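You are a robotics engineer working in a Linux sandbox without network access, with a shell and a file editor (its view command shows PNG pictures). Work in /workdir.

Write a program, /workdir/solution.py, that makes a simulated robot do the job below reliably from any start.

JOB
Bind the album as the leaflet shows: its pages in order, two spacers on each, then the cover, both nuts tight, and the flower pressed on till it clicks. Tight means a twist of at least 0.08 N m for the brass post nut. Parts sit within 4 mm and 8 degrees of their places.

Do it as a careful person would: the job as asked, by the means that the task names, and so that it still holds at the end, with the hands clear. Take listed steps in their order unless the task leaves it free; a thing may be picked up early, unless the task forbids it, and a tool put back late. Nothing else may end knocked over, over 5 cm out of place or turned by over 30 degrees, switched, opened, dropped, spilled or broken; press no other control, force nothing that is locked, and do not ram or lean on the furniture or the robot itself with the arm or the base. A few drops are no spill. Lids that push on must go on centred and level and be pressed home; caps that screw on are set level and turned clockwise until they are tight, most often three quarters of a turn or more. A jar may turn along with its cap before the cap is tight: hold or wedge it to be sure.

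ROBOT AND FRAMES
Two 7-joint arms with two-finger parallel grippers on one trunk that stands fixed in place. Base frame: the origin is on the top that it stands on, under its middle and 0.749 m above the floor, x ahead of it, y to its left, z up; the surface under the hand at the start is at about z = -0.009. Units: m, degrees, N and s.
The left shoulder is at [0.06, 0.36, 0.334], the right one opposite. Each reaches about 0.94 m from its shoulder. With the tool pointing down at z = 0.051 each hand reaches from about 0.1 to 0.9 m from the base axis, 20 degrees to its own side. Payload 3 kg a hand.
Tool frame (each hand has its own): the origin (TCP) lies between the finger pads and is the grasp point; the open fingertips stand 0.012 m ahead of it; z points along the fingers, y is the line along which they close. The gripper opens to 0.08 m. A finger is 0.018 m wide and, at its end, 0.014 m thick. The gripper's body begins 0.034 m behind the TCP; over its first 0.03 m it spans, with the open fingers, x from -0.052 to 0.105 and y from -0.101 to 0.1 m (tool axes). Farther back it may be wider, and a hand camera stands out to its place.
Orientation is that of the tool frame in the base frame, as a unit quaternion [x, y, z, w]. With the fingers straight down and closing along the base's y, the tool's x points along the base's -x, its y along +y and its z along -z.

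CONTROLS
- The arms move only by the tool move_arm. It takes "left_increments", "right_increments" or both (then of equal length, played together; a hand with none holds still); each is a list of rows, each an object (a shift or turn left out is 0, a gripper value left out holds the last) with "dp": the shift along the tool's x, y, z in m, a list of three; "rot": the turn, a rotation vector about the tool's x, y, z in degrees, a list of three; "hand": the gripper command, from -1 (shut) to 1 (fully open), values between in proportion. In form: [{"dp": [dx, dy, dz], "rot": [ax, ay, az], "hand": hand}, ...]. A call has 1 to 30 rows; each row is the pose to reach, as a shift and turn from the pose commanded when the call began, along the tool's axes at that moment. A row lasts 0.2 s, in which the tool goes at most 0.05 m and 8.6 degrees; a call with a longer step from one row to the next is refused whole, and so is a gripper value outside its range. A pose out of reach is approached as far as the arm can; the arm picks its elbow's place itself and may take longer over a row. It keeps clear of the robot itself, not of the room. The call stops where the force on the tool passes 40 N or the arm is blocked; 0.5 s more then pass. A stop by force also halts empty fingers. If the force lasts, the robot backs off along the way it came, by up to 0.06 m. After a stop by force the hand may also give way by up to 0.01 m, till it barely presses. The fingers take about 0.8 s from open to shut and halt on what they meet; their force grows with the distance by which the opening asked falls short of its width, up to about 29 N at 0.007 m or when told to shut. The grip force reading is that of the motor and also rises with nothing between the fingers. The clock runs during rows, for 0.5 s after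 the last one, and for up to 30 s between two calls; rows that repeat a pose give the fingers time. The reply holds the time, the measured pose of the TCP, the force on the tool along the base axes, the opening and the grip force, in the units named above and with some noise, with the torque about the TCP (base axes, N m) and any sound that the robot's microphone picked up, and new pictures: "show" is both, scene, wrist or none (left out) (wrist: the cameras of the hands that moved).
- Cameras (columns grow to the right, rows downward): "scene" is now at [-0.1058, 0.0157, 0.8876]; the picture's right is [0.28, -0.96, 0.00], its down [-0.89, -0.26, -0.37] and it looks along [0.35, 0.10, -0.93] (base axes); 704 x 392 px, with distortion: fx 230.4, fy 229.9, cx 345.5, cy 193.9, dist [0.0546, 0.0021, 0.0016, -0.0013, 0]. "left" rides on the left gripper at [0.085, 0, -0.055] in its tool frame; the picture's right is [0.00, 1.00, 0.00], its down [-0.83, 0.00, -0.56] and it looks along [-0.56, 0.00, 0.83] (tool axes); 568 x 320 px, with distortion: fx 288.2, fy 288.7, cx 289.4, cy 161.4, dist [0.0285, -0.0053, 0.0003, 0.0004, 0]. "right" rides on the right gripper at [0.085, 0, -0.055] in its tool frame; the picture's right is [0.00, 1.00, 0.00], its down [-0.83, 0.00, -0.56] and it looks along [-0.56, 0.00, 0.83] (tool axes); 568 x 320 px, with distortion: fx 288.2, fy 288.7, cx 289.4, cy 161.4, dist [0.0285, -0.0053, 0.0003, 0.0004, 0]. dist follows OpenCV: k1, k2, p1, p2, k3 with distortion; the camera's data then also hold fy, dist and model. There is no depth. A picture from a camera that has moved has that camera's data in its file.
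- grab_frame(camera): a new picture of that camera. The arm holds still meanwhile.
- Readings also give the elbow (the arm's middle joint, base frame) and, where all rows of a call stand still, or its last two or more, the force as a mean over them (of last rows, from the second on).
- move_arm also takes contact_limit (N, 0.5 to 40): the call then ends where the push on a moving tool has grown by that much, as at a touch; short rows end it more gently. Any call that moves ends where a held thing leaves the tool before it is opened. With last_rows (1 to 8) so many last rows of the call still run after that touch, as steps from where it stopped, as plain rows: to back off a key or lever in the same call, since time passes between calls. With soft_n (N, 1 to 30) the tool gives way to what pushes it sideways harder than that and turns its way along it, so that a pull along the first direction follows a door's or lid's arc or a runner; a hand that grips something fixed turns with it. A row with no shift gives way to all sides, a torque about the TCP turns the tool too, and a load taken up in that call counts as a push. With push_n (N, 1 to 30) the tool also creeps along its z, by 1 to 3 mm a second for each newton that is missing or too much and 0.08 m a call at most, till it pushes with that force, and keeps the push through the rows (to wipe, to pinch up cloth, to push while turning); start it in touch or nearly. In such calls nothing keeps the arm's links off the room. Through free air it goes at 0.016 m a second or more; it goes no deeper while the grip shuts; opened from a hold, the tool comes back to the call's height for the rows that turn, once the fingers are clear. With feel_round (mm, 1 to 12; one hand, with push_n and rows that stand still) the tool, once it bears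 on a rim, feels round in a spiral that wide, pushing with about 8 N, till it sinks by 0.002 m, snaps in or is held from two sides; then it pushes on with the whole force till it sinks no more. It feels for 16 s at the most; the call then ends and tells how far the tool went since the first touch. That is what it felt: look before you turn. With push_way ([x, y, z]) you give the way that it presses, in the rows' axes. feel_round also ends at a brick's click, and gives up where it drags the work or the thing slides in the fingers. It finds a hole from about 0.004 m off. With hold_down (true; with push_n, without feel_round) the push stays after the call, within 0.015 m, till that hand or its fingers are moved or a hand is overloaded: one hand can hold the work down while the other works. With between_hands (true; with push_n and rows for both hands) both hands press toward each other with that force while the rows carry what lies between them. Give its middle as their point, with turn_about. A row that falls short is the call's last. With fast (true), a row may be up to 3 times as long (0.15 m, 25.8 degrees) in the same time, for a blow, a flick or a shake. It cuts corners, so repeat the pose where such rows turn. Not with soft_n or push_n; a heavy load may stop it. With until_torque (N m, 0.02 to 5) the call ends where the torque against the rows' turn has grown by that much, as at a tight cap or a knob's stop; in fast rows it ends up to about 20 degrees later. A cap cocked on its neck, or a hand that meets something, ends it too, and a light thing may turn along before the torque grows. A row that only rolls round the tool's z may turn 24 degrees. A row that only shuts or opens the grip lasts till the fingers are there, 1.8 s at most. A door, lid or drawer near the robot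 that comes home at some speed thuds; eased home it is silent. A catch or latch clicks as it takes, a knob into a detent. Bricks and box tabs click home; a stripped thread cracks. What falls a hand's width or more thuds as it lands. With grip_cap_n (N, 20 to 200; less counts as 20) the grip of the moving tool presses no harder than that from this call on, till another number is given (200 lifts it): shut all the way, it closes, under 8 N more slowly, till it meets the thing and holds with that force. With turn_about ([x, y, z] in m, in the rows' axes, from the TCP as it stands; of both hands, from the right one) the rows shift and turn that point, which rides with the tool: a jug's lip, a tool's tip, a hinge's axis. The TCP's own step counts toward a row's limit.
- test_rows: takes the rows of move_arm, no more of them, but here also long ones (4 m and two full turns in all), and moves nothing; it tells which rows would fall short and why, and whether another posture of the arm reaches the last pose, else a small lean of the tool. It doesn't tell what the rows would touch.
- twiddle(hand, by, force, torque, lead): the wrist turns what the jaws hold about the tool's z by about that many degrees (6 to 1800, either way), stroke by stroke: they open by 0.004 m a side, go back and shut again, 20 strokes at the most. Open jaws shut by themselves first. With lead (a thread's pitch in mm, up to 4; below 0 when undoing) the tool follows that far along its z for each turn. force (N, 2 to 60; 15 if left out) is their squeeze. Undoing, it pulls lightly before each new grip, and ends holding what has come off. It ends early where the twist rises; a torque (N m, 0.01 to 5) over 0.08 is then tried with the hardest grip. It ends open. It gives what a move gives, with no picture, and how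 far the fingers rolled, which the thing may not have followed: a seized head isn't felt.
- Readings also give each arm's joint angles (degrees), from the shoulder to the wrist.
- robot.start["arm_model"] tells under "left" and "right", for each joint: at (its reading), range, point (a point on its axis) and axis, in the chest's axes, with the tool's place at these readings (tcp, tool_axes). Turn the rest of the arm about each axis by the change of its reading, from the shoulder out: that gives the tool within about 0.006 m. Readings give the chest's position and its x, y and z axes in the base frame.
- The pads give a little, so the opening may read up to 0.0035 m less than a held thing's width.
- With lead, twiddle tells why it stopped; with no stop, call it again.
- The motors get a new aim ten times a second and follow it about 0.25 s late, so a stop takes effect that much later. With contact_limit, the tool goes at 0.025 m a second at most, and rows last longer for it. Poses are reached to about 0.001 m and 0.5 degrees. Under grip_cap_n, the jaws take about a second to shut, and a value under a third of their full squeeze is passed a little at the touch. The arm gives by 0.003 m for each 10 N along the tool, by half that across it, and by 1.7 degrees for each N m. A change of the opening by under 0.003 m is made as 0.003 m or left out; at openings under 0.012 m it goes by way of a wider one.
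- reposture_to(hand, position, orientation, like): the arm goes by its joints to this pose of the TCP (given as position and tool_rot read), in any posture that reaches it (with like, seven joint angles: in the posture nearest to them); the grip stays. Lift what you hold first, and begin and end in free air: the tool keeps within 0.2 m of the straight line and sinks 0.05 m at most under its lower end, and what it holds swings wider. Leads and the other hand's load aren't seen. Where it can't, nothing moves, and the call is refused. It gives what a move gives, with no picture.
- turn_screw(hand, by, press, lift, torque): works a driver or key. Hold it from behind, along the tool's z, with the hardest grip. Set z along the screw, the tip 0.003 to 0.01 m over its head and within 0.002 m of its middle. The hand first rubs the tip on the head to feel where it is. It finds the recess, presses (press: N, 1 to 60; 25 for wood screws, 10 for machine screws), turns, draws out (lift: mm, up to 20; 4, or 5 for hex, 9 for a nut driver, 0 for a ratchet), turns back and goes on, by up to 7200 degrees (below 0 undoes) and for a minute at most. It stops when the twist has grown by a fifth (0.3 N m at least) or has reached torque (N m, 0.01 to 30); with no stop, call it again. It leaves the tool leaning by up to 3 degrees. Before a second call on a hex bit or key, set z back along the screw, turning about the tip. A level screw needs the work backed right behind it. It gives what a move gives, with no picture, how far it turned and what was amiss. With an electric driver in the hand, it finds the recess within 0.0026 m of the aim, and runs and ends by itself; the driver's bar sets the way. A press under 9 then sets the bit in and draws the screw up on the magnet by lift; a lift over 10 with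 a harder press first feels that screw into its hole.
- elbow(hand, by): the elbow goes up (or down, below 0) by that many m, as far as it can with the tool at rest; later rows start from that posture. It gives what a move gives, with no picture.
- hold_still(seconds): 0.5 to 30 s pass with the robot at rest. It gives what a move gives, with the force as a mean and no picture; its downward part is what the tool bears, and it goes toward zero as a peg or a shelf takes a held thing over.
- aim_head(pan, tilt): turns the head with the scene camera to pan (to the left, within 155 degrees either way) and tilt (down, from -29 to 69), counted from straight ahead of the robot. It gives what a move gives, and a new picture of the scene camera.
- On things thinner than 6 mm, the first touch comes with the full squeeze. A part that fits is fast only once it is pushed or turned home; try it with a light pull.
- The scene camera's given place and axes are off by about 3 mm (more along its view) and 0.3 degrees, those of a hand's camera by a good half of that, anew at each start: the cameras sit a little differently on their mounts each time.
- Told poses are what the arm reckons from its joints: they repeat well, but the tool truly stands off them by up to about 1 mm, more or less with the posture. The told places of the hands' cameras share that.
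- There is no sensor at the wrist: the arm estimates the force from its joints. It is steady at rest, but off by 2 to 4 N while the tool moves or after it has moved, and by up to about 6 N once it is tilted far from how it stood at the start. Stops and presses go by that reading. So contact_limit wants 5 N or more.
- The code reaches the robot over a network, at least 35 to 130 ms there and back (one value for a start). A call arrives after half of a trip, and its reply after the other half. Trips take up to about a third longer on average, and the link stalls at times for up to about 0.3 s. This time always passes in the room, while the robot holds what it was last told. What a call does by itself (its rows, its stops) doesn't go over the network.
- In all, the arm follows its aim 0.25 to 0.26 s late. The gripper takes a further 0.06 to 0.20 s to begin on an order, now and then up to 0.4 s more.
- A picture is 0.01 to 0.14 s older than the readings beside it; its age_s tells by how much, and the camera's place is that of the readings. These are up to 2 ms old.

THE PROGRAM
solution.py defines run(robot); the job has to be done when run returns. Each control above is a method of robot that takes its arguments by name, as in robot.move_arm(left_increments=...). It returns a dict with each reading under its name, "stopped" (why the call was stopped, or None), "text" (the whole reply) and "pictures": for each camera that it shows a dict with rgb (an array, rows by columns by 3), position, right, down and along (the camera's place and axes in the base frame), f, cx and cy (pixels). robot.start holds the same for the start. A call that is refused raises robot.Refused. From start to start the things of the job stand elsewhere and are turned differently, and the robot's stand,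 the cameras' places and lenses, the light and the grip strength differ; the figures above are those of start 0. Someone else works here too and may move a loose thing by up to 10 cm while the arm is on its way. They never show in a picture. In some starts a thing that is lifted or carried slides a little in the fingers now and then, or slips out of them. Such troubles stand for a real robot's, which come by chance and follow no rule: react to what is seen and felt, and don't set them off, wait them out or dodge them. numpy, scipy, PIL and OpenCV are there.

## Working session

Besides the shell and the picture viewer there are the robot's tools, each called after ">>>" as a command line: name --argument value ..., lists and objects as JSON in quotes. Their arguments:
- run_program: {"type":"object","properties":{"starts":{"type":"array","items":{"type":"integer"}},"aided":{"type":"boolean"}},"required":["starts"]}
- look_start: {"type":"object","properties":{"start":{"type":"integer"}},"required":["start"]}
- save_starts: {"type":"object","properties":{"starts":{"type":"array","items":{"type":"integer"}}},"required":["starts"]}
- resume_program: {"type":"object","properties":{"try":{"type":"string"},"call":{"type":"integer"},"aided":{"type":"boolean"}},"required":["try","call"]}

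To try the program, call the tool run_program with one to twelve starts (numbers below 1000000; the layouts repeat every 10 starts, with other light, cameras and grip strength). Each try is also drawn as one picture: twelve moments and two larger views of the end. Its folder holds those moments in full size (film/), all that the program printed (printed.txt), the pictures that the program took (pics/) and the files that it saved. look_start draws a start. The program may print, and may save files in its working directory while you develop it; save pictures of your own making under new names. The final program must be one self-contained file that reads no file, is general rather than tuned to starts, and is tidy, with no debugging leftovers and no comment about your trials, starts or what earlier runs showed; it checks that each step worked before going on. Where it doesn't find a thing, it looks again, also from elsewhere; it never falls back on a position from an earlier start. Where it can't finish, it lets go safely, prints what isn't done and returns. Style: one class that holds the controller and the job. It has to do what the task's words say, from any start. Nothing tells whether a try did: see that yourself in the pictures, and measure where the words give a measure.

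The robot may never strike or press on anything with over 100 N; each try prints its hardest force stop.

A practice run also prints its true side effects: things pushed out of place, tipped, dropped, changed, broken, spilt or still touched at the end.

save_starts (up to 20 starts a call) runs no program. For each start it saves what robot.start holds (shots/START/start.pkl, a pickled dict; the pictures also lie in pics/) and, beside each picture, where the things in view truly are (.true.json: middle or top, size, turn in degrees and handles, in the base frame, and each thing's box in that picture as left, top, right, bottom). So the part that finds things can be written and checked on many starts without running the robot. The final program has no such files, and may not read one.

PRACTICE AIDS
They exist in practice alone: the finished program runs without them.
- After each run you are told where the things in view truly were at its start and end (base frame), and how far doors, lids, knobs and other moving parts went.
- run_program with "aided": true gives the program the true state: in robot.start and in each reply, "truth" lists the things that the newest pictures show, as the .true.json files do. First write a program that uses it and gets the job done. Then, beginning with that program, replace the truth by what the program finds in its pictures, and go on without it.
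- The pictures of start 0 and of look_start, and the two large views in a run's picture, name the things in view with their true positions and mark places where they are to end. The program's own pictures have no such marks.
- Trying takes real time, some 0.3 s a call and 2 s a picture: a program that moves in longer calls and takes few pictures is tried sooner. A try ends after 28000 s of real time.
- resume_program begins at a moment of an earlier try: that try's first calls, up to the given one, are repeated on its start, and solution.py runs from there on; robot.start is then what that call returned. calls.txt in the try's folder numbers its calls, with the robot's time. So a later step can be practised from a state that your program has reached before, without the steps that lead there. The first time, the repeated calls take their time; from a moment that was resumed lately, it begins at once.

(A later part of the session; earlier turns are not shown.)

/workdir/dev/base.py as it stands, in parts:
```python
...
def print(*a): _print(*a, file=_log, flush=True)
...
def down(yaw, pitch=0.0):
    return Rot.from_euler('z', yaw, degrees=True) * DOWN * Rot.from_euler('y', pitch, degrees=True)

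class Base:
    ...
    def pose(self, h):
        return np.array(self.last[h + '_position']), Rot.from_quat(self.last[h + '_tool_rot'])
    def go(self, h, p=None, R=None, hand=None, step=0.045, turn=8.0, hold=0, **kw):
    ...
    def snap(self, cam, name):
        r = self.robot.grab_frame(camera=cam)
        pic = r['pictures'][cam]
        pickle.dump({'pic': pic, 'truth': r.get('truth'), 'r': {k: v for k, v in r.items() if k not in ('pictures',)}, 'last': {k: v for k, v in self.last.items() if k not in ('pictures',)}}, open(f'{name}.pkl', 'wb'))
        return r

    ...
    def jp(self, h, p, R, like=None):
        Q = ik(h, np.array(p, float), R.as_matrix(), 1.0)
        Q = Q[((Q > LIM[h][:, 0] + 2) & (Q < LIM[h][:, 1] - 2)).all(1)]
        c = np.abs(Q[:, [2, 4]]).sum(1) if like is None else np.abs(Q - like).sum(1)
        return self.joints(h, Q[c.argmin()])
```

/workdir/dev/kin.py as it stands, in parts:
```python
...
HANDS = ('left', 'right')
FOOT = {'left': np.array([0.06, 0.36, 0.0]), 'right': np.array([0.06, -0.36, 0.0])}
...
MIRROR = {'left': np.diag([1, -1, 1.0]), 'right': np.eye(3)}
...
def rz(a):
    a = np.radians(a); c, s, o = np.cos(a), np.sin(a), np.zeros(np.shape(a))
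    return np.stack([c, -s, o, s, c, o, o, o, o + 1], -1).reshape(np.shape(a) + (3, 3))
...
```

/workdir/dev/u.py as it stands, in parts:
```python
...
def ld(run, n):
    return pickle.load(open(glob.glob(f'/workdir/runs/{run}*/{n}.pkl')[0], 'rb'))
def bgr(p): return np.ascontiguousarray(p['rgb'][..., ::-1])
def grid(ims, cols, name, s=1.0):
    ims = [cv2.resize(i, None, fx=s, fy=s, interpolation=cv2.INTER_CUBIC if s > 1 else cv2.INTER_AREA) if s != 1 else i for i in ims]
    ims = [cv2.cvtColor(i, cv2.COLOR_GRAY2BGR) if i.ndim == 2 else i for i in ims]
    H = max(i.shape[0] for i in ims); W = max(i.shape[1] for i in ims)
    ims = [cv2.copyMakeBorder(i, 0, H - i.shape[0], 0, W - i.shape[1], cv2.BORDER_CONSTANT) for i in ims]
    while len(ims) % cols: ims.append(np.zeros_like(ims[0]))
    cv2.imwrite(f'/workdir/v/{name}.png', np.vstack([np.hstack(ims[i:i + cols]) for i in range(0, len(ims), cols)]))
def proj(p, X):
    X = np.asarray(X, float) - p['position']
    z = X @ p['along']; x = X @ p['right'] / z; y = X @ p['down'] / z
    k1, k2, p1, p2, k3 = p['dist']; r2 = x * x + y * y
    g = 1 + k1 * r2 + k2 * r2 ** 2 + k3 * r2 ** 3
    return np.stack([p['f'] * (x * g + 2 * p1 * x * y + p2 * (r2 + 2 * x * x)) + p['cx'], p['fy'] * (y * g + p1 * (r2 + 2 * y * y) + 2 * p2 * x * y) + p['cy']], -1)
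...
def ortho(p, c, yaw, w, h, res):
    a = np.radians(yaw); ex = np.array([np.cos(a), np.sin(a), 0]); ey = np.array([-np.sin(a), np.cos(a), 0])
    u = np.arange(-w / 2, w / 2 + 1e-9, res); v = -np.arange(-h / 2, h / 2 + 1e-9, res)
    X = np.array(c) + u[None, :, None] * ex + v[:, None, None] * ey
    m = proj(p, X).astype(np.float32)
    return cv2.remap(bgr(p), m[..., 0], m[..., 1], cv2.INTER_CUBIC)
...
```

```bash
cd /workdir; grep -E "^PROBE|^none|^low|stopped|^TEST" runs/005_start5/log.txt | sed 's/PROBE //; s/  */ /g' | cut -c1-330 | head -70; grep -B2 "passed its limit" runs/005_start5/log.txt | cut -c1-200 | head
```

```text
right 12 76 0 r 0.22 0.204 0.03 [ 30. 14. 2. 165. 126. -1. -182.] [0.044, 1, 45] ["the arm would meet the robot's"] None
right -44 192 45 r 0.16 0.112 0.0301 [-103. 19. 46. 172. -29. 45. -172.] [0.027, 0, 51] [" the arm would meet the robot'"] None
none 9.597219819046188 -124.09403043699112 30
right 39 165 45 r 0.16 0.12 0.0297 [ 97. 19. -45. 171. 28. 46. -185.] [0.035, 0, 51] [" the arm would meet the robot'"] None
none 32.16638489288124 129.05604828577955 0
none -29.19099414576969 -27.94715753829694 45
right -18 166 15 r 0.28 0.22 0.0298 [ 32. 10. -38. 174. 34. 16. -188.] [0.064, 30, 38] [] None
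none -33.814505115039246 -29.398819767811744 30
none 10.384660033312848 160.30095810698919 0
right 43 185 30 r 0.23 0.17 0.0298 [ -6. 10. 42. 173. -20. 31. -171.] [0.035, 13, 29] [] None
right 17 -101 0 r 0.26 0.205 0.0299 [ 0. 14. -3. 165. -126. -1. -153.] [0.044, 1, 37] [" the arm would meet the robot'"] None
none 19.93395061746736 149.24120688423602 15
none -1.274817705138986 -78.25351222645149 45
none -12.798432296183677 -108.14235056390541 15
right 8 87 0 r 0.23 0.21 0.0304 [ -45. 35. 65. 174. 73. -33. -150.] [0.041, 13, 32] ['joint 4, 6 at its end (1 is at'] None
none 35.12469168043131 218.82030602101258 0
right -37 189 45 r 0.16 0.111 0.0297 [ -97. 19. 46. 172. -30. 45. -168.] [0.026, 0, 51] [" the arm would meet the robot'"] None
go right [ 0.2343 -0.4356 0.03 ] err [0.4 0.7 1.7] [ 0. -0.14 -0.18] F [1.2, 1.4, 1.0] gap 0.0317 0.1 q [41.1, 29.3, -52.2, 158.5, 33.0, 57.1, -147.3] t 204.1 stopped in row 1 (right hand): the force on the tool passed its limit at 116 N (the readings are from after the stop); the commanded pose is now the measured one
stopped in row 1 (right hand): the force on the tool passed its limit at 116 N (the readings are from after the stop); the commanded pose is now the measured one
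right -23 122 45 r 0.19 0.13 0.0309 [ 45. 25. -52. 168. 36. 51. -148.] [0.045, 0, 51] [] None
go right [ 0.2343 -0.4356 0.03 ] err [-31.3 14.1 1. ] [-0.15 -0.01 0.03] F [0.9, 0.6, 2.9] gap 0.0317 0.1 q [43.0, 26.4, -52.1, 164.2, 33.9, 53.2, -147.1] t 209.8 stopped in row 2 (right hand): the force on the tool passed its limit at 40 N (the readings are from after the stop); the commanded pose is now the measured one
stopped in row 2 (right hand): the force on the tool passed its limit at 40 N (the readings are from after the stop); the commanded pose is now the measured one
none -14.749464550890565 73.76071644858804 0
right 27 -103 0 r 0.26 0.205 0.0303 [ 10. 14. -3. 165. -125. -1. -151.] [0.044, 1, 37] [" the arm would meet the robot'"] None
none -8.590334416062461 -155.8677430474888 0
none 7.229914738816561 -122.61023892249266 0
right -27 131 45 r 0.17 0.125 0.03 [ 37. 22. -49. 170. 32. 48. -154.] [0.04, 0, 51] [" the arm would meet the robot'"] None
none -35.505424838679346 67.30921175335668 30
left -5 180 45 r 0.16 0.112 0.0296 [ -23. 13. 23. 173. -12. 41. -172.] [0.027, 0, 51] [" the arm would meet the robot'"] None
left -7 -120 30 r 0.28 0.22 0.0302 [ 76. 23. -56. 164. 38. 41. -147.] [0.061, 32, 44] [] None
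none 40.40493074439888 48.136796103647626 15
left 0 189 15 r 0.28 0.22 0.0303 [ 49. 9. -37. 174. 34. 16. -194.] [0.06, 30, 38] [] None
left -8 186 30 r 0.23 0.17 0.0296 [ 24. 7. -14. 174. 5. 29. -177.] [0.07, 32, 42] [] None
none 38.88537179520404 225.75582530749332 0
none 38.4681535762104 -66.09065727482852 45
none 32.72760812210181 46.44391351043072 45
none -31.61123889907519 70.08682777254043 45
left 29 172 15 r 0.28 0.22 0.0297 [ 18. 9. -36. 174. 31. 16. -208.] [0.052, 30, 38] [] None
left 27 173 45 r 0.16 0.111 0.0298 [ -84. 18. 44. 172. -27. 44. -168.] [0.026, 0, 51] [" the arm would meet the robot'"] None
none 3.504096685996821 -73.56538383456854 15
left -41 138 30 r 0.3 0.241 0.0299 [ -36. 34. 62. 159. -48. 50. -187.] [0.061, 13, 28] [] None
left -42 -150 30 r 0.23 0.17 0.0302 [ 85. 9. -36. 174. 15. 30. -160.] [0.066, 32, 44] [] None
left 23 193 15 r 0.28 0.22 0.0299 [ 25. 10. -37. 174. 33. 16. -189.] [0.063, 30, 38] [] None
left -39 167 45 r 0.16 0.12 0.0297 [ -23. 21. 48. 170. -31. 47. -171.] [0.03, 13, 29] [" the arm would meet the robot'"] None
left -14 194 15 r 0.28 0.22 0.0303 [ 63. 9. -38. 174. 33. 16. -188.] [0.064, 30, 38] [] None
none 5.600865800561131 132.85113722339148 0
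none 34.93064885932618 203.6672900343847 0
none -19.050231869318015 117.57248319588003 15
none 27.873969832149996 21.52660626508631 15
left -8 184 45 r 0.16 0.112 0.0299 [ 22. 12. -12. 173. 6. 41. -180.] [0.027, 0, 51] [" the arm would meet the robot'"] None
none 41.316987842769805 -47.10466684159158 0
none 8.453178145185149 -2.182615709218899 45
TEST {'stopped': None, 'text': 'left hand would fall short: row 2 (row 2: joint 4 at its end (1 is at the shoulder); short by 0.117 m and 0.0 degrees; no clear posture reaches the last pose from here; it does with the tool turned by [4.0, 30.0, 0.0] degrees about the base axes)', 'left hand would fall short': 'row 2 (row 2: join
joints right [ -23.5  -20.     0.   155.    27.4    0.  -144. ] [ -24.2  -19.9    1.   154.7   29.3    0.3 -145.6] [ 0.503 -0.597  0.355] [ 0.4  0.1 -0.1] 200.1 None
joints right [  55.7   24.3  -69.1  160.8   27.4   62.1 -144. ] [  52.5   20.9  -67.2  161.2   23.9   60.6 -141. ] [ 0.234 -0.436  0.07 ] [ 0.2  0.3 -0.4] 203.0 None
go right [ 0.2343 -0.4356  0.03  ] err [0.4 0.7 1.7] [ 0.   -0.14 -0.18] F [1.2, 1.4, 1.0] gap 0.0317 0.1 q [41.1, 29.3, -52.2, 158.5, 33.0, 57.1, -147.3] t 204.1 stopped in row 1 (right hand): the fo
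--
head pan, tilt: [-5.0, 60.1]
stops so far: 1, the hardest at 116 N
stopped in row 1 (right hand): the force on the tool passed its limit at 116 N (the readings are from after the stop); the commanded pose is now the measured one
go right [ 0.1793 -0.4117  0.03  ] err [ 0.1 -0.4  0.9] [-0.15 -0.01  0.03] F [2.1, 0.7, 1.0] gap 0.0317 0.1 q [44.9, 24.8, -52.3, 168.1, 35.5, 50.7, -147.5] t 208.8 None
PROBE right -23 122 45 r 0.19 0.13 0.0309 [  45.   25.  -52.  168.   36.   51. -148.] [0.045, 0, 51] [] None
go right [ 0.2343 -0.4356  0.03  ] err [-31.3  14.1   1. ] [-0.15 -0.01  0.03] F [0.9, 0.6, 2.9] gap 0.0317 0.1 q [43.0, 26.4, -52.1, 164.2, 33.9, 53.2, -147.1] t 209.8 stopped in row 2 (right hand): 
```

```bash
cd /workdir/dev;  python3 -c "
from u import *
T=pickle.load(open('truth.pkl','rb'))
ims=[]
for s,n,c in [(6,'scene0',(.08,.36)),(6,'right0',(.08,.36)),(4,'right0',(.08,.36)),(8,'scene0',(.08,-.36)),(8,'left0',(.08,-.36)),(2,'left0',(0,0)),(2,'right0',(0,0)),(0,'left3',(.08,.5))]:
    z=T[s][0]['foot_top_z'][0]
    im=ortho(ld(f'003_start{s}',n)['pic'],(*c,z),-90,.36,.36,.001)
    for k in range(0,361,20): cv2.line(im,(k,0),(k,5),(255,255,255)); cv2.line(im,(0,k),(5,k),(255,255,255))
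    cv2.drawMarker(im,(180,180),(0,255,0),0,8); ims.append(im)
grid(ims,4,'a')
for s in T:
    for t in T[s]:
        if any(w in t['name'] for w in ('spacer','nut','flower')):
            c=np.array(t['centre'][:2])
            for o in ((0,0),(.06,.36),(.06,-.36)):
                if np.linalg.norm(c-o)<.145: print(s,t['name'],c,o,(c-o).round(3))
"; tail -1 ../runs/005_start5/log.txt | cut -c300-900
```

```text
2 brown spacer [0.134 0.038] (0, 0) [0.134 0.038]
2 brown spacer [ 0.073 -0.014] (0, 0) [ 0.073 -0.014]
3 white flower [ 0.149 -0.251] (0.06, -0.36) [0.089 0.109]
3 brown spacer [0.148 0.255] (0.06, 0.36) [ 0.088 -0.105]
4 brass post nut [0.184 0.302] (0.06, 0.36) [ 0.124 -0.058]
5 brown spacer [ 0.1   -0.035] (0, 0) [ 0.1   -0.035]
5 brown spacer [ 0.168 -0.405] (0.06, -0.36) [ 0.108 -0.045]
6 brown spacer [0.137 0.28 ] (0.06, 0.36) [ 0.077 -0.08 ]
7 brown spacer [ 0.109 -0.064] (0, 0) [ 0.109 -0.064]
7 brown spacer [ 0.13  -0.021] (0, 0) [ 0.13  -0.021]
8 brass post nut [ 0.158 -0.401] (0.06, -0.36) [ 0.098 -0.041]
all short': 'row 2 (row 2: joint 4 at its end (1 is at the shoulder); short by 0.117 m and 0.0 degrees; no clear posture reaches the last pose from here; it does with the tool turned by [4.0, 30.0, 0.0] degrees about the base axes)', 'pictures': {}}
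```

View /workdir/v/a.png

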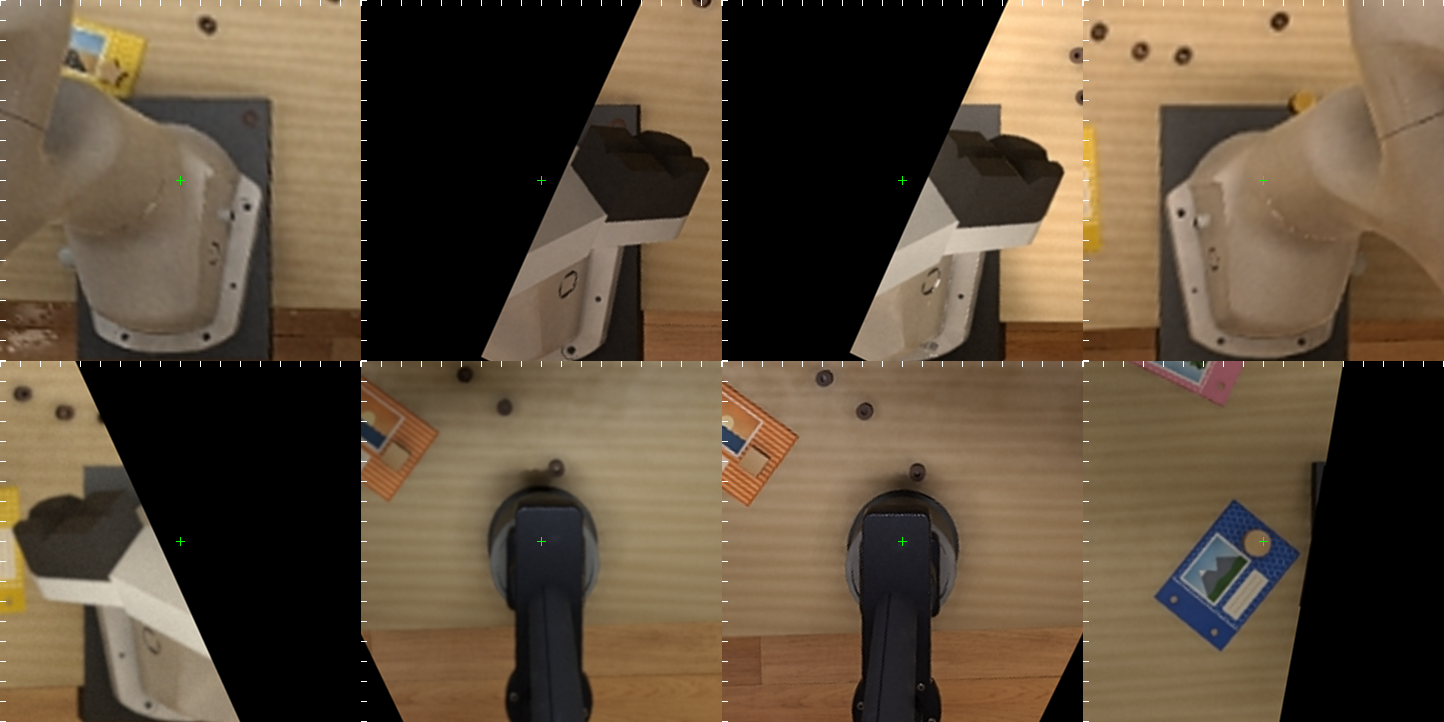

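```bash
cd /workdir; cat dev/base.py dev/kin.py > solution.py; cat >> solution.py <<'EOF'

def run(robot):
    b = Base(robot)
    T = {t['name'].split()[0] if 'board' not in t['name'] else 'board': t for t in robot.start['truth']}
    zt = -0.002
    for h in HANDS:
        p, R = b.cmd[h]
        b.go(h, [min(p[0], 0.42), p[1], 0.36])
    b.jp('right', [0.40, -0.36, 0.3], down(0))
    b.jp('left', [0.3, 0.06, 0.3], down(0))
    b.go('left', hand=-0.5, hold=3)
    b.jp('right', [0.3, -0.1, 0.44], down(90, -56)); b.snap('right', 'r0')
    b.jp('right', [0.3, -0.04, 0.39], down(90, -56)) if False else None
    b.jp('left', [0.3, 0.06, 0.3], down(-90)); b.snap('right', 'r1')
    b.jp('left', [0.3, -0.01, 0.33], down(-90)); b.snap('right', 'r2')
    b.jp('left', [0.4, 0.3, 0.3], down(0))
    b.jp('right', [0.2, -0.14, 0.25], down(125, -35)); b.snap('right', 'r3')
    b.jp('right', [0.40, -0.36, 0.2], down(0))
    for name, h in (('pink', 'left'), ('yellow', 'left'), ('blue', 'left'), ('orange', 'left'), ('green', 'right'), ('teal', 'right')):
        t = T[name]; yaw = t['yaw']; c = np.array([*t['centre'][:2], zt]); top = 0.003 if name == 'teal' else 0.002
        g = c + rz(yaw) @ ([0.018, 0.02, 0] if name == 'teal' else [0.045, 0.001, 0])
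        if name == 'green': b.jp('left', [0.4, 0.3, 0.3], down(0))
        if name == 'blue':
            b.jp(h, c + [0.06, 0, 0.08], down(0)); b.snap(h, name + '_full'); continue
        for k, off in enumerate((0, 90)):
            if name == 'teal' and off: off = 180
            R = down(yaw + off)
            try:
                if not b.jp(h, g + [0, 0, 0.11], R): continue
            except ValueError:
                print('no ik', name, off); continue
            b.go(h, c + [0, 0, 0.055], hand=1.0, step=0.02, hold=2); b.snap(h, f'{name}{k}_full')
            b.go(h, g + [0, 0, 0.04], hand=0.1, step=0.02)
            b.go(h, g + [0, 0, top + 0.0135], step=0.006)
            b.go(h, hand=-1, hold=2); b.snap(h, f'{name}{k}_grip')
            b.go(h, g + [0, 0, 0.07], step=0.015); r = b.snap(h, f'{name}{k}_up')
            print('TRUTH', name, off, t['centre'], t['yaw'], [(x['centre'], x['yaw'], x['tilt']) for x in r['truth'] if x['name'] == t['name']], b.last[h + '_finger_gap'], b.last[h + '_grasp_force'])
            robot.hold_still(seconds=10); r = b.snap(h, f'{name}{k}_later')
            print('TRUTH later', [(x['centre'], x['yaw'], x['tilt']) for x in r['truth'] if x['name'] == t['name']])
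            b.go(h, g + [0, 0, top + 0.0138], step=0.008)
            b.go(h, hand=0.1, hold=2)
            b.go(h, g + [0, 0, 0.11], step=0.02)
EOF
```

```text
(no output)
```

>>> run_program --starts '[1]' --aided true

```text
start 1: the program ran to its end; ended at 306 s after 158 calls; force stops 3, the hardest at 44 N; side effects: none; picture: runs/006_start1/film.png
truly, at the start (base frame, m): pink album page middle [0.557, 0.224, 0.003], turned 154.0 degrees; yellow album page middle [0.369, 0.123, 0.003], turned -73.0 degrees; green album page middle [0.463, -0.444, 0.003], turned 105.0 degrees; brown spacer middle [0.493, -0.331, 0.002], turned -4.0 degrees; blue album page middle [0.282, 0.328, 0.003], turned -62.0 degrees; orange album page middle [0.2, -0.021, 0.003], turned -2.0 degrees; teal front cover middle [0.371, -0.266, 0.003], turned -116.0 degrees; brass post nut middle [0.242, -0.31, 0.003], turned 106.0 degrees; brass post nut middle [0.165, -0.1, 0.003], turned -136.0 degrees; white flower middle [0.272, -0.464, 0.002], turned -106.0 degrees; album leaflet middle [0.582, -0.094, 0.13], turned -97.0 degrees; teal back board middle [0.343, -0.066, 0.035], turned -94.0 degrees
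truly, at the end (base frame, m): pink album page middle [0.554, 0.224, 0.003], turned 154.0 degrees; yellow album page middle [0.37, 0.117, 0.003], turned -73.0 degrees; green album page middle [0.461, -0.441, 0.003], turned 106.0 degrees; brown spacer middle [0.446, -0.11, 0.002], turned 9.0 degrees; brown spacer middle [0.493, -0.331, 0.002], turned -4.0 degrees; blue album page middle [0.282, 0.328, 0.003], turned -62.0 degrees; brown spacer middle [0.278, -0.198, 0.002], turned -152.0 degrees; orange album page middle [0.199, -0.02, 0.003], turned -2.0 degrees; brown spacer middle [0.37, -0.162, 0.002], turned -33.0 degrees; teal front cover middle [0.37, -0.267, 0.003], turned -116.0 degrees; brass post nut middle [0.242, -0.31, 0.003], turned 106.0 degrees; brass post nut middle [0.165, -0.1, 0.003], turned -136.0 degrees; white flower middle [0.272, -0.464, 0.002], turned -106.0 degrees; teal back board middle [0.343, -0.066, 0.035], turned -94.0 degrees; album leaflet middle [0.582, -0.094, 0.13], turned -97.0 degrees
```

```bash
cd /workdir; grep -E "^TRUTH|^no ik|^refused" runs/006_start1/log.txt | cut -c1-200; grep -E "^(go|joints).*stopped" runs/006_start1/log.txt | cut -c1-270; cd dev; python3 -c "
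from u import *
from kin import *
ims=[]
def side(n,c,ex,ez,w,h,res):
    p=ld('006',n)['pic']
    u=np.arange(-w/2,w/2,res); v=np.arange(h[1],h[0],-res)
    X=np.array(c)+u[None,:,None]*np.array(ex)+v[:,None,None]*np.array(ez)
    m=proj(p,X).astype(np.float32); im=cv2.remap(bgr(p),m[...,0],m[...,1],cv2.INTER_CUBIC)
    im=(255*(im/255.)**.6).astype(np.uint8)
    for a in np.arange(-w/2,w/2,.02):
        for b in np.arange(h[1],h[0],-.02): cv2.circle(im,(int(round((a+w/2)/res)),int(round((h[1]-b)/res))),3 if abs(a)+abs(b)<1e-6 else 1,(0,0,255),-1)
    return im
ims=[side('r0',(.3,.06,.3),(1,0,0),(0,0,1),.28,(-.04,.18),.0005),side('r1',(.3,.06,.3),(1,0,0),(0,0,1),.28,(-.04,.18),.0005),side('r3',(0,0,0),(1,0,0),(0,0,1),.4,(-.04,.4),.001)]
grid(ims,3,'a',.9)
"
```

```text
TRUTH pink 0 [0.557, 0.224, 0.003] 154.0 [([0.557, 0.223, 0.057], 155.0, 0)] 0.0226 26.2
TRUTH later [([0.557, 0.223, 0.057], 155.0, 0)]
TRUTH pink 90 [0.557, 0.224, 0.003] 154.0 [([0.554, 0.224, 0.057], 154.0, 0)] 0.0249 26.5
TRUTH later [([0.554, 0.224, 0.057], 154.0, 0)]
TRUTH yellow 0 [0.369, 0.123, 0.003] -73.0 [([0.368, 0.123, 0.057], -73.0, 0)] 0.0262 26.2
TRUTH later [([0.368, 0.123, 0.058], -73.0, 0)]
TRUTH yellow 90 [0.369, 0.123, 0.003] -73.0 [([0.369, 0.12, 0.003], -73.0, 0)] 0.0 20.3
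TRUTH later [([0.369, 0.12, 0.003], -73.0, 0)]
TRUTH orange 0 [0.2, -0.021, 0.003] -2.0 [([0.2, -0.02, 0.058], -1.0, 0)] 0.0213 26.2
TRUTH later [([0.2, -0.02, 0.057], -2.0, 0)]
TRUTH orange 90 [0.2, -0.021, 0.003] -2.0 [([0.199, -0.02, 0.003], -2.0, 0)] 0.0 19.6
TRUTH later [([0.199, -0.02, 0.003], -2.0, 0)]
TRUTH green 0 [0.463, -0.444, 0.003] 105.0 [([0.462, -0.444, 0.057], 106.0, 0)] 0.0264 25.6
TRUTH later [([0.463, -0.444, 0.057], 106.0, 0)]
TRUTH green 90 [0.463, -0.444, 0.003] 105.0 [([0.461, -0.442, 0.058], 106.0, 0)] 0.0234 25.4
TRUTH later [([0.461, -0.441, 0.058], 106.0, 0)]
TRUTH teal 0 [0.371, -0.266, 0.003] -116.0 [([0.371, -0.267, 0.057], -116.0, 0)] 0.0173 26.6
TRUTH later [([0.371, -0.267, 0.057], -116.0, 0)]
TRUTH teal 180 [0.371, -0.266, 0.003] -116.0 [([0.371, -0.267, 0.057], -116.0, 0)] 0.0173 26.2
TRUTH later [([0.371, -0.267, 0.057], -116.0, 0)]
go left [0.3831 0.0803 0.068 ] err [-0.4  0.3 -0.5] [-0.08 -0.24 -0.02] F [0.0, 0.5, -0.8] gap 0.0 20.3 q [39.9, 13.7, 0.8, 150.5, -1.3, 15.8, 59.0] t 113.8 stopped in row 4 (left hand): the held thing left the tool; the commanded pose is now the measured one
go left [0.3831 0.0803 0.0138] err [ 0.5 -0.4  6.6] [-0.02  0.11  0.  ] F [1.0, -1.8, 0.0] gap 0.0 20.5 q [40.3, 22.7, 0.3, 148.2, -1.7, 9.1, 59.3] t 126.5 stopped in row 7 (left hand): the force on the tool passed its limit at 41 N (the readings are from after the stop
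go left [ 0.245  -0.0216  0.0135] err [-0.3 -0.7 18.6] [ 0.09  0.24 -0.06] F [1.7, -0.3, 0.2] gap 0.0441 0.0 q [49.6, 20.8, 10.5, 149.0, -19.9, 10.9, -193.0] t 171.6 stopped in row 3 (left hand): the force on the tool passed its limit at 41 N (the readings are from afte
go left [ 0.245  -0.0216  0.0138] err [ 0.2  0.1 18.4] [-0.   -0.16 -0.16] F [0.5, 0.3, 1.8] gap 0.0 0.0 q [48.4, 20.9, 11.3, 148.9, -21.4, 11.1, -191.9] t 186.9 stopped in row 7 (left hand): the force on the tool passed its limit at 44 N (the readings are from after th
```

View /workdir/v/a.png

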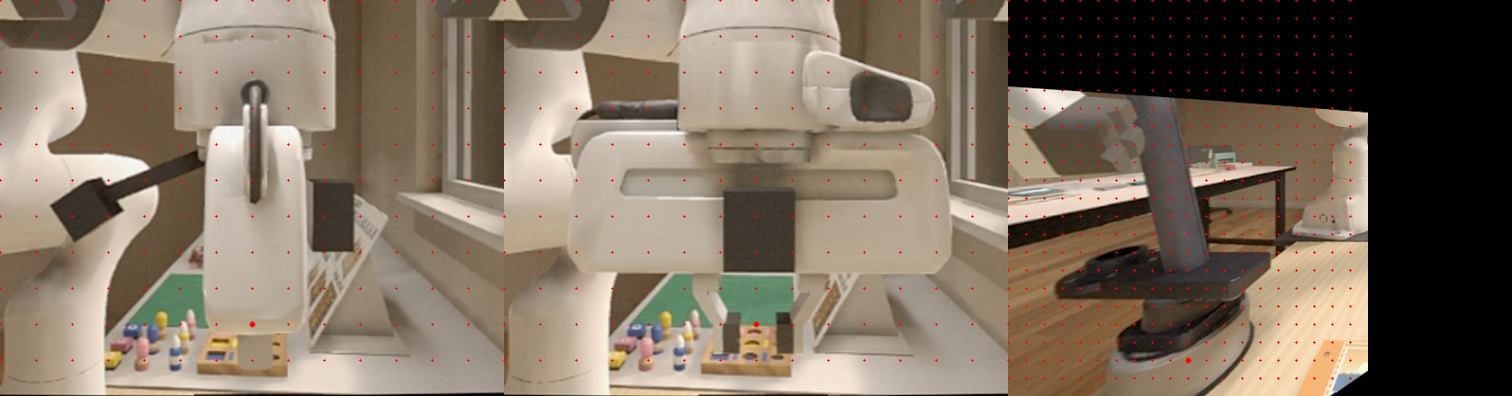

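```bash
cd /workdir/dev; python3 -c "
from u import *
grid([bgr(ld('006',n)['pic']) for n in 'pink0_up yellow0_up orange0_up green0_grip teal0_up teal1_up'.split()],3,'a',.9)
ims=[]
for n in 'pink0 green0 blue orange0'.split():
    d=ld('006',n+'_full'); t=[t for t in d['truth'] if t['name'].startswith(n[:4]) and 'page' in t['name']][0]
    im=ortho(d['pic'],(*t['centre'][:2],0),t['yaw'],.14,.1,.00025)
    for k in range(0,561,40): cv2.line(im,(k,0),(k,6),(255,255,255)); cv2.line(im,(0,k),(6,k),(255,255,255))
    ims.append(im)
grid(ims,2,'b')
"
```

```text
(no output)
```

View /workdir/v/a.png

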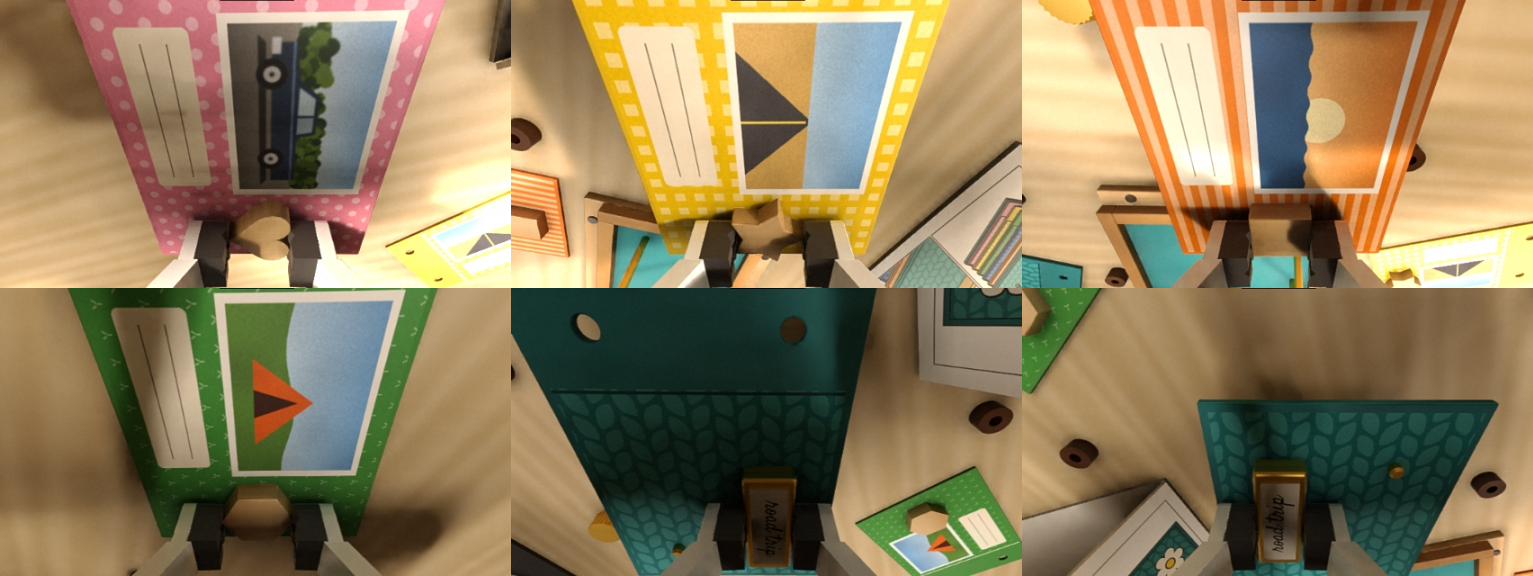

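View /workdir/v/b.png

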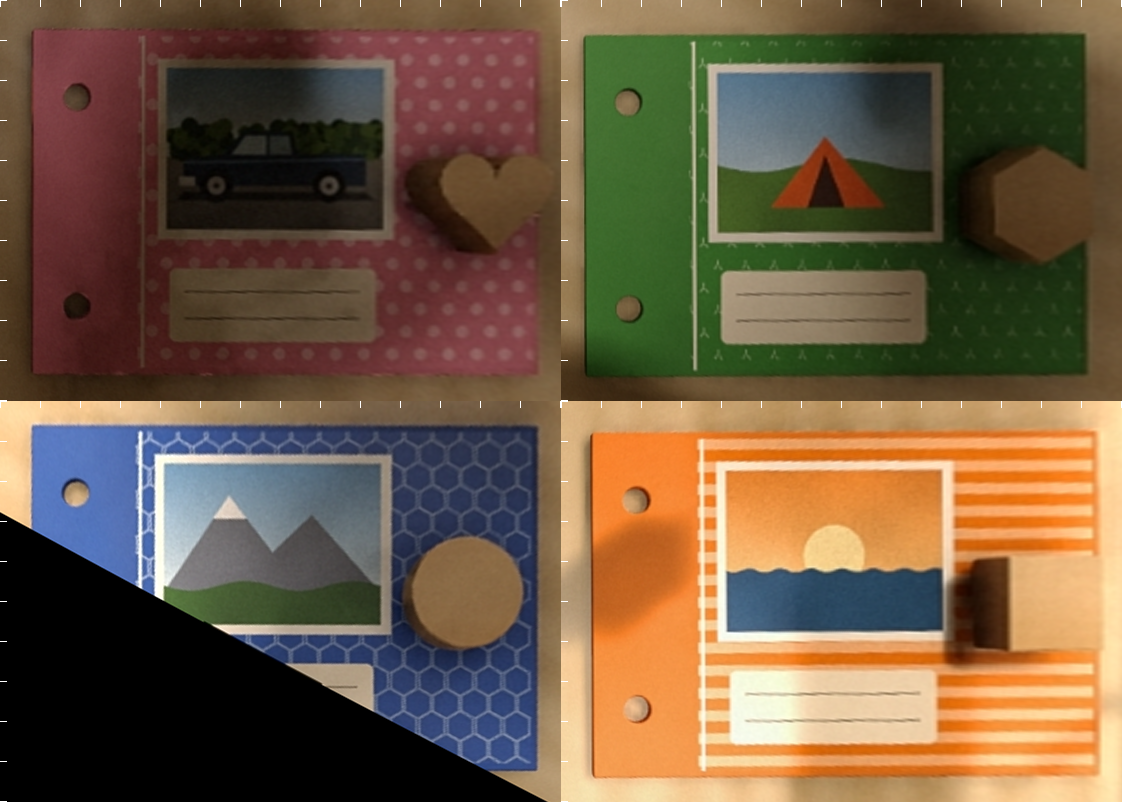

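```bash
cd /workdir; cat dev/base.py dev/kin.py > solution.py; cat >> solution.py <<'EOF'

def run(robot):
    b = Base(robot)
    for h in HANDS:
        p, R = b.cmd[h]
        b.go(h, [p[0], p[1], max(p[2], 0.33)])
        b.go(h, [min(p[0], 0.44), p[1], 0.36])
    def ring(h, az, r, z, lean):
        az = az * MIRROR[h][1, 1]
        return b.jp(h, FOOT[h] + rz(az) @ [r, 0, z], down(az, lean))
    for h in HANDS: ring(h, 0, 0.36, 0.38, 0)
    for h in HANDS: ring(h, -60, 0.36, 0.38, 0)
    robot.aim_head(pan=0, tilt=66)
    b.snap('scene', 'scene0')
    for h in HANDS:
        for k, (az, r, z, lean) in enumerate([(-45, .35, .36, 8), (10, .35, .36, 8), (60, .35, .36, 8), (55, .27, .36, 32), (0, .27, .36, 32), (-60, .27, .36, 32)]):
            ring(h, az, r, z, lean); b.snap(h, f'{h}{k}')
        ring(h, -60, 0.36, 0.38, 0)
    h = 'left'
    b.jp(h, [0.35, 0.1, 0.3], down(-90))
    rng = np.random.default_rng(0)
    for k in range(3):
        p = np.array([0.33, 0.0, 0.2]) + rng.uniform(-.02, .02, 3)
        b.go(h, p, step=0.01); e = [(b.pose(h)[0] - p) * 1000]
        b.go(h); e.append((b.pose(h)[0] - p) * 1000)
        b.go(h, hold=8); e.append((b.pose(h)[0] - p) * 1000)
        for i in range(4):
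            b.go(h, b.cmd[h][0] + p - b.pose(h)[0]); e.append((b.pose(h)[0] - p) * 1000)
        for i in range(3):
            p = p - [0, 0, 0.005]
            b.go(h, b.cmd[h][0] - [0, 0, 0.005], step=0.002); e.append((b.pose(h)[0] - p) * 1000)
        print('SERVO', ' '.join(str(x.round(1).tolist()).replace(' ', '') for x in e))
EOF
```

```text
(no output)
```

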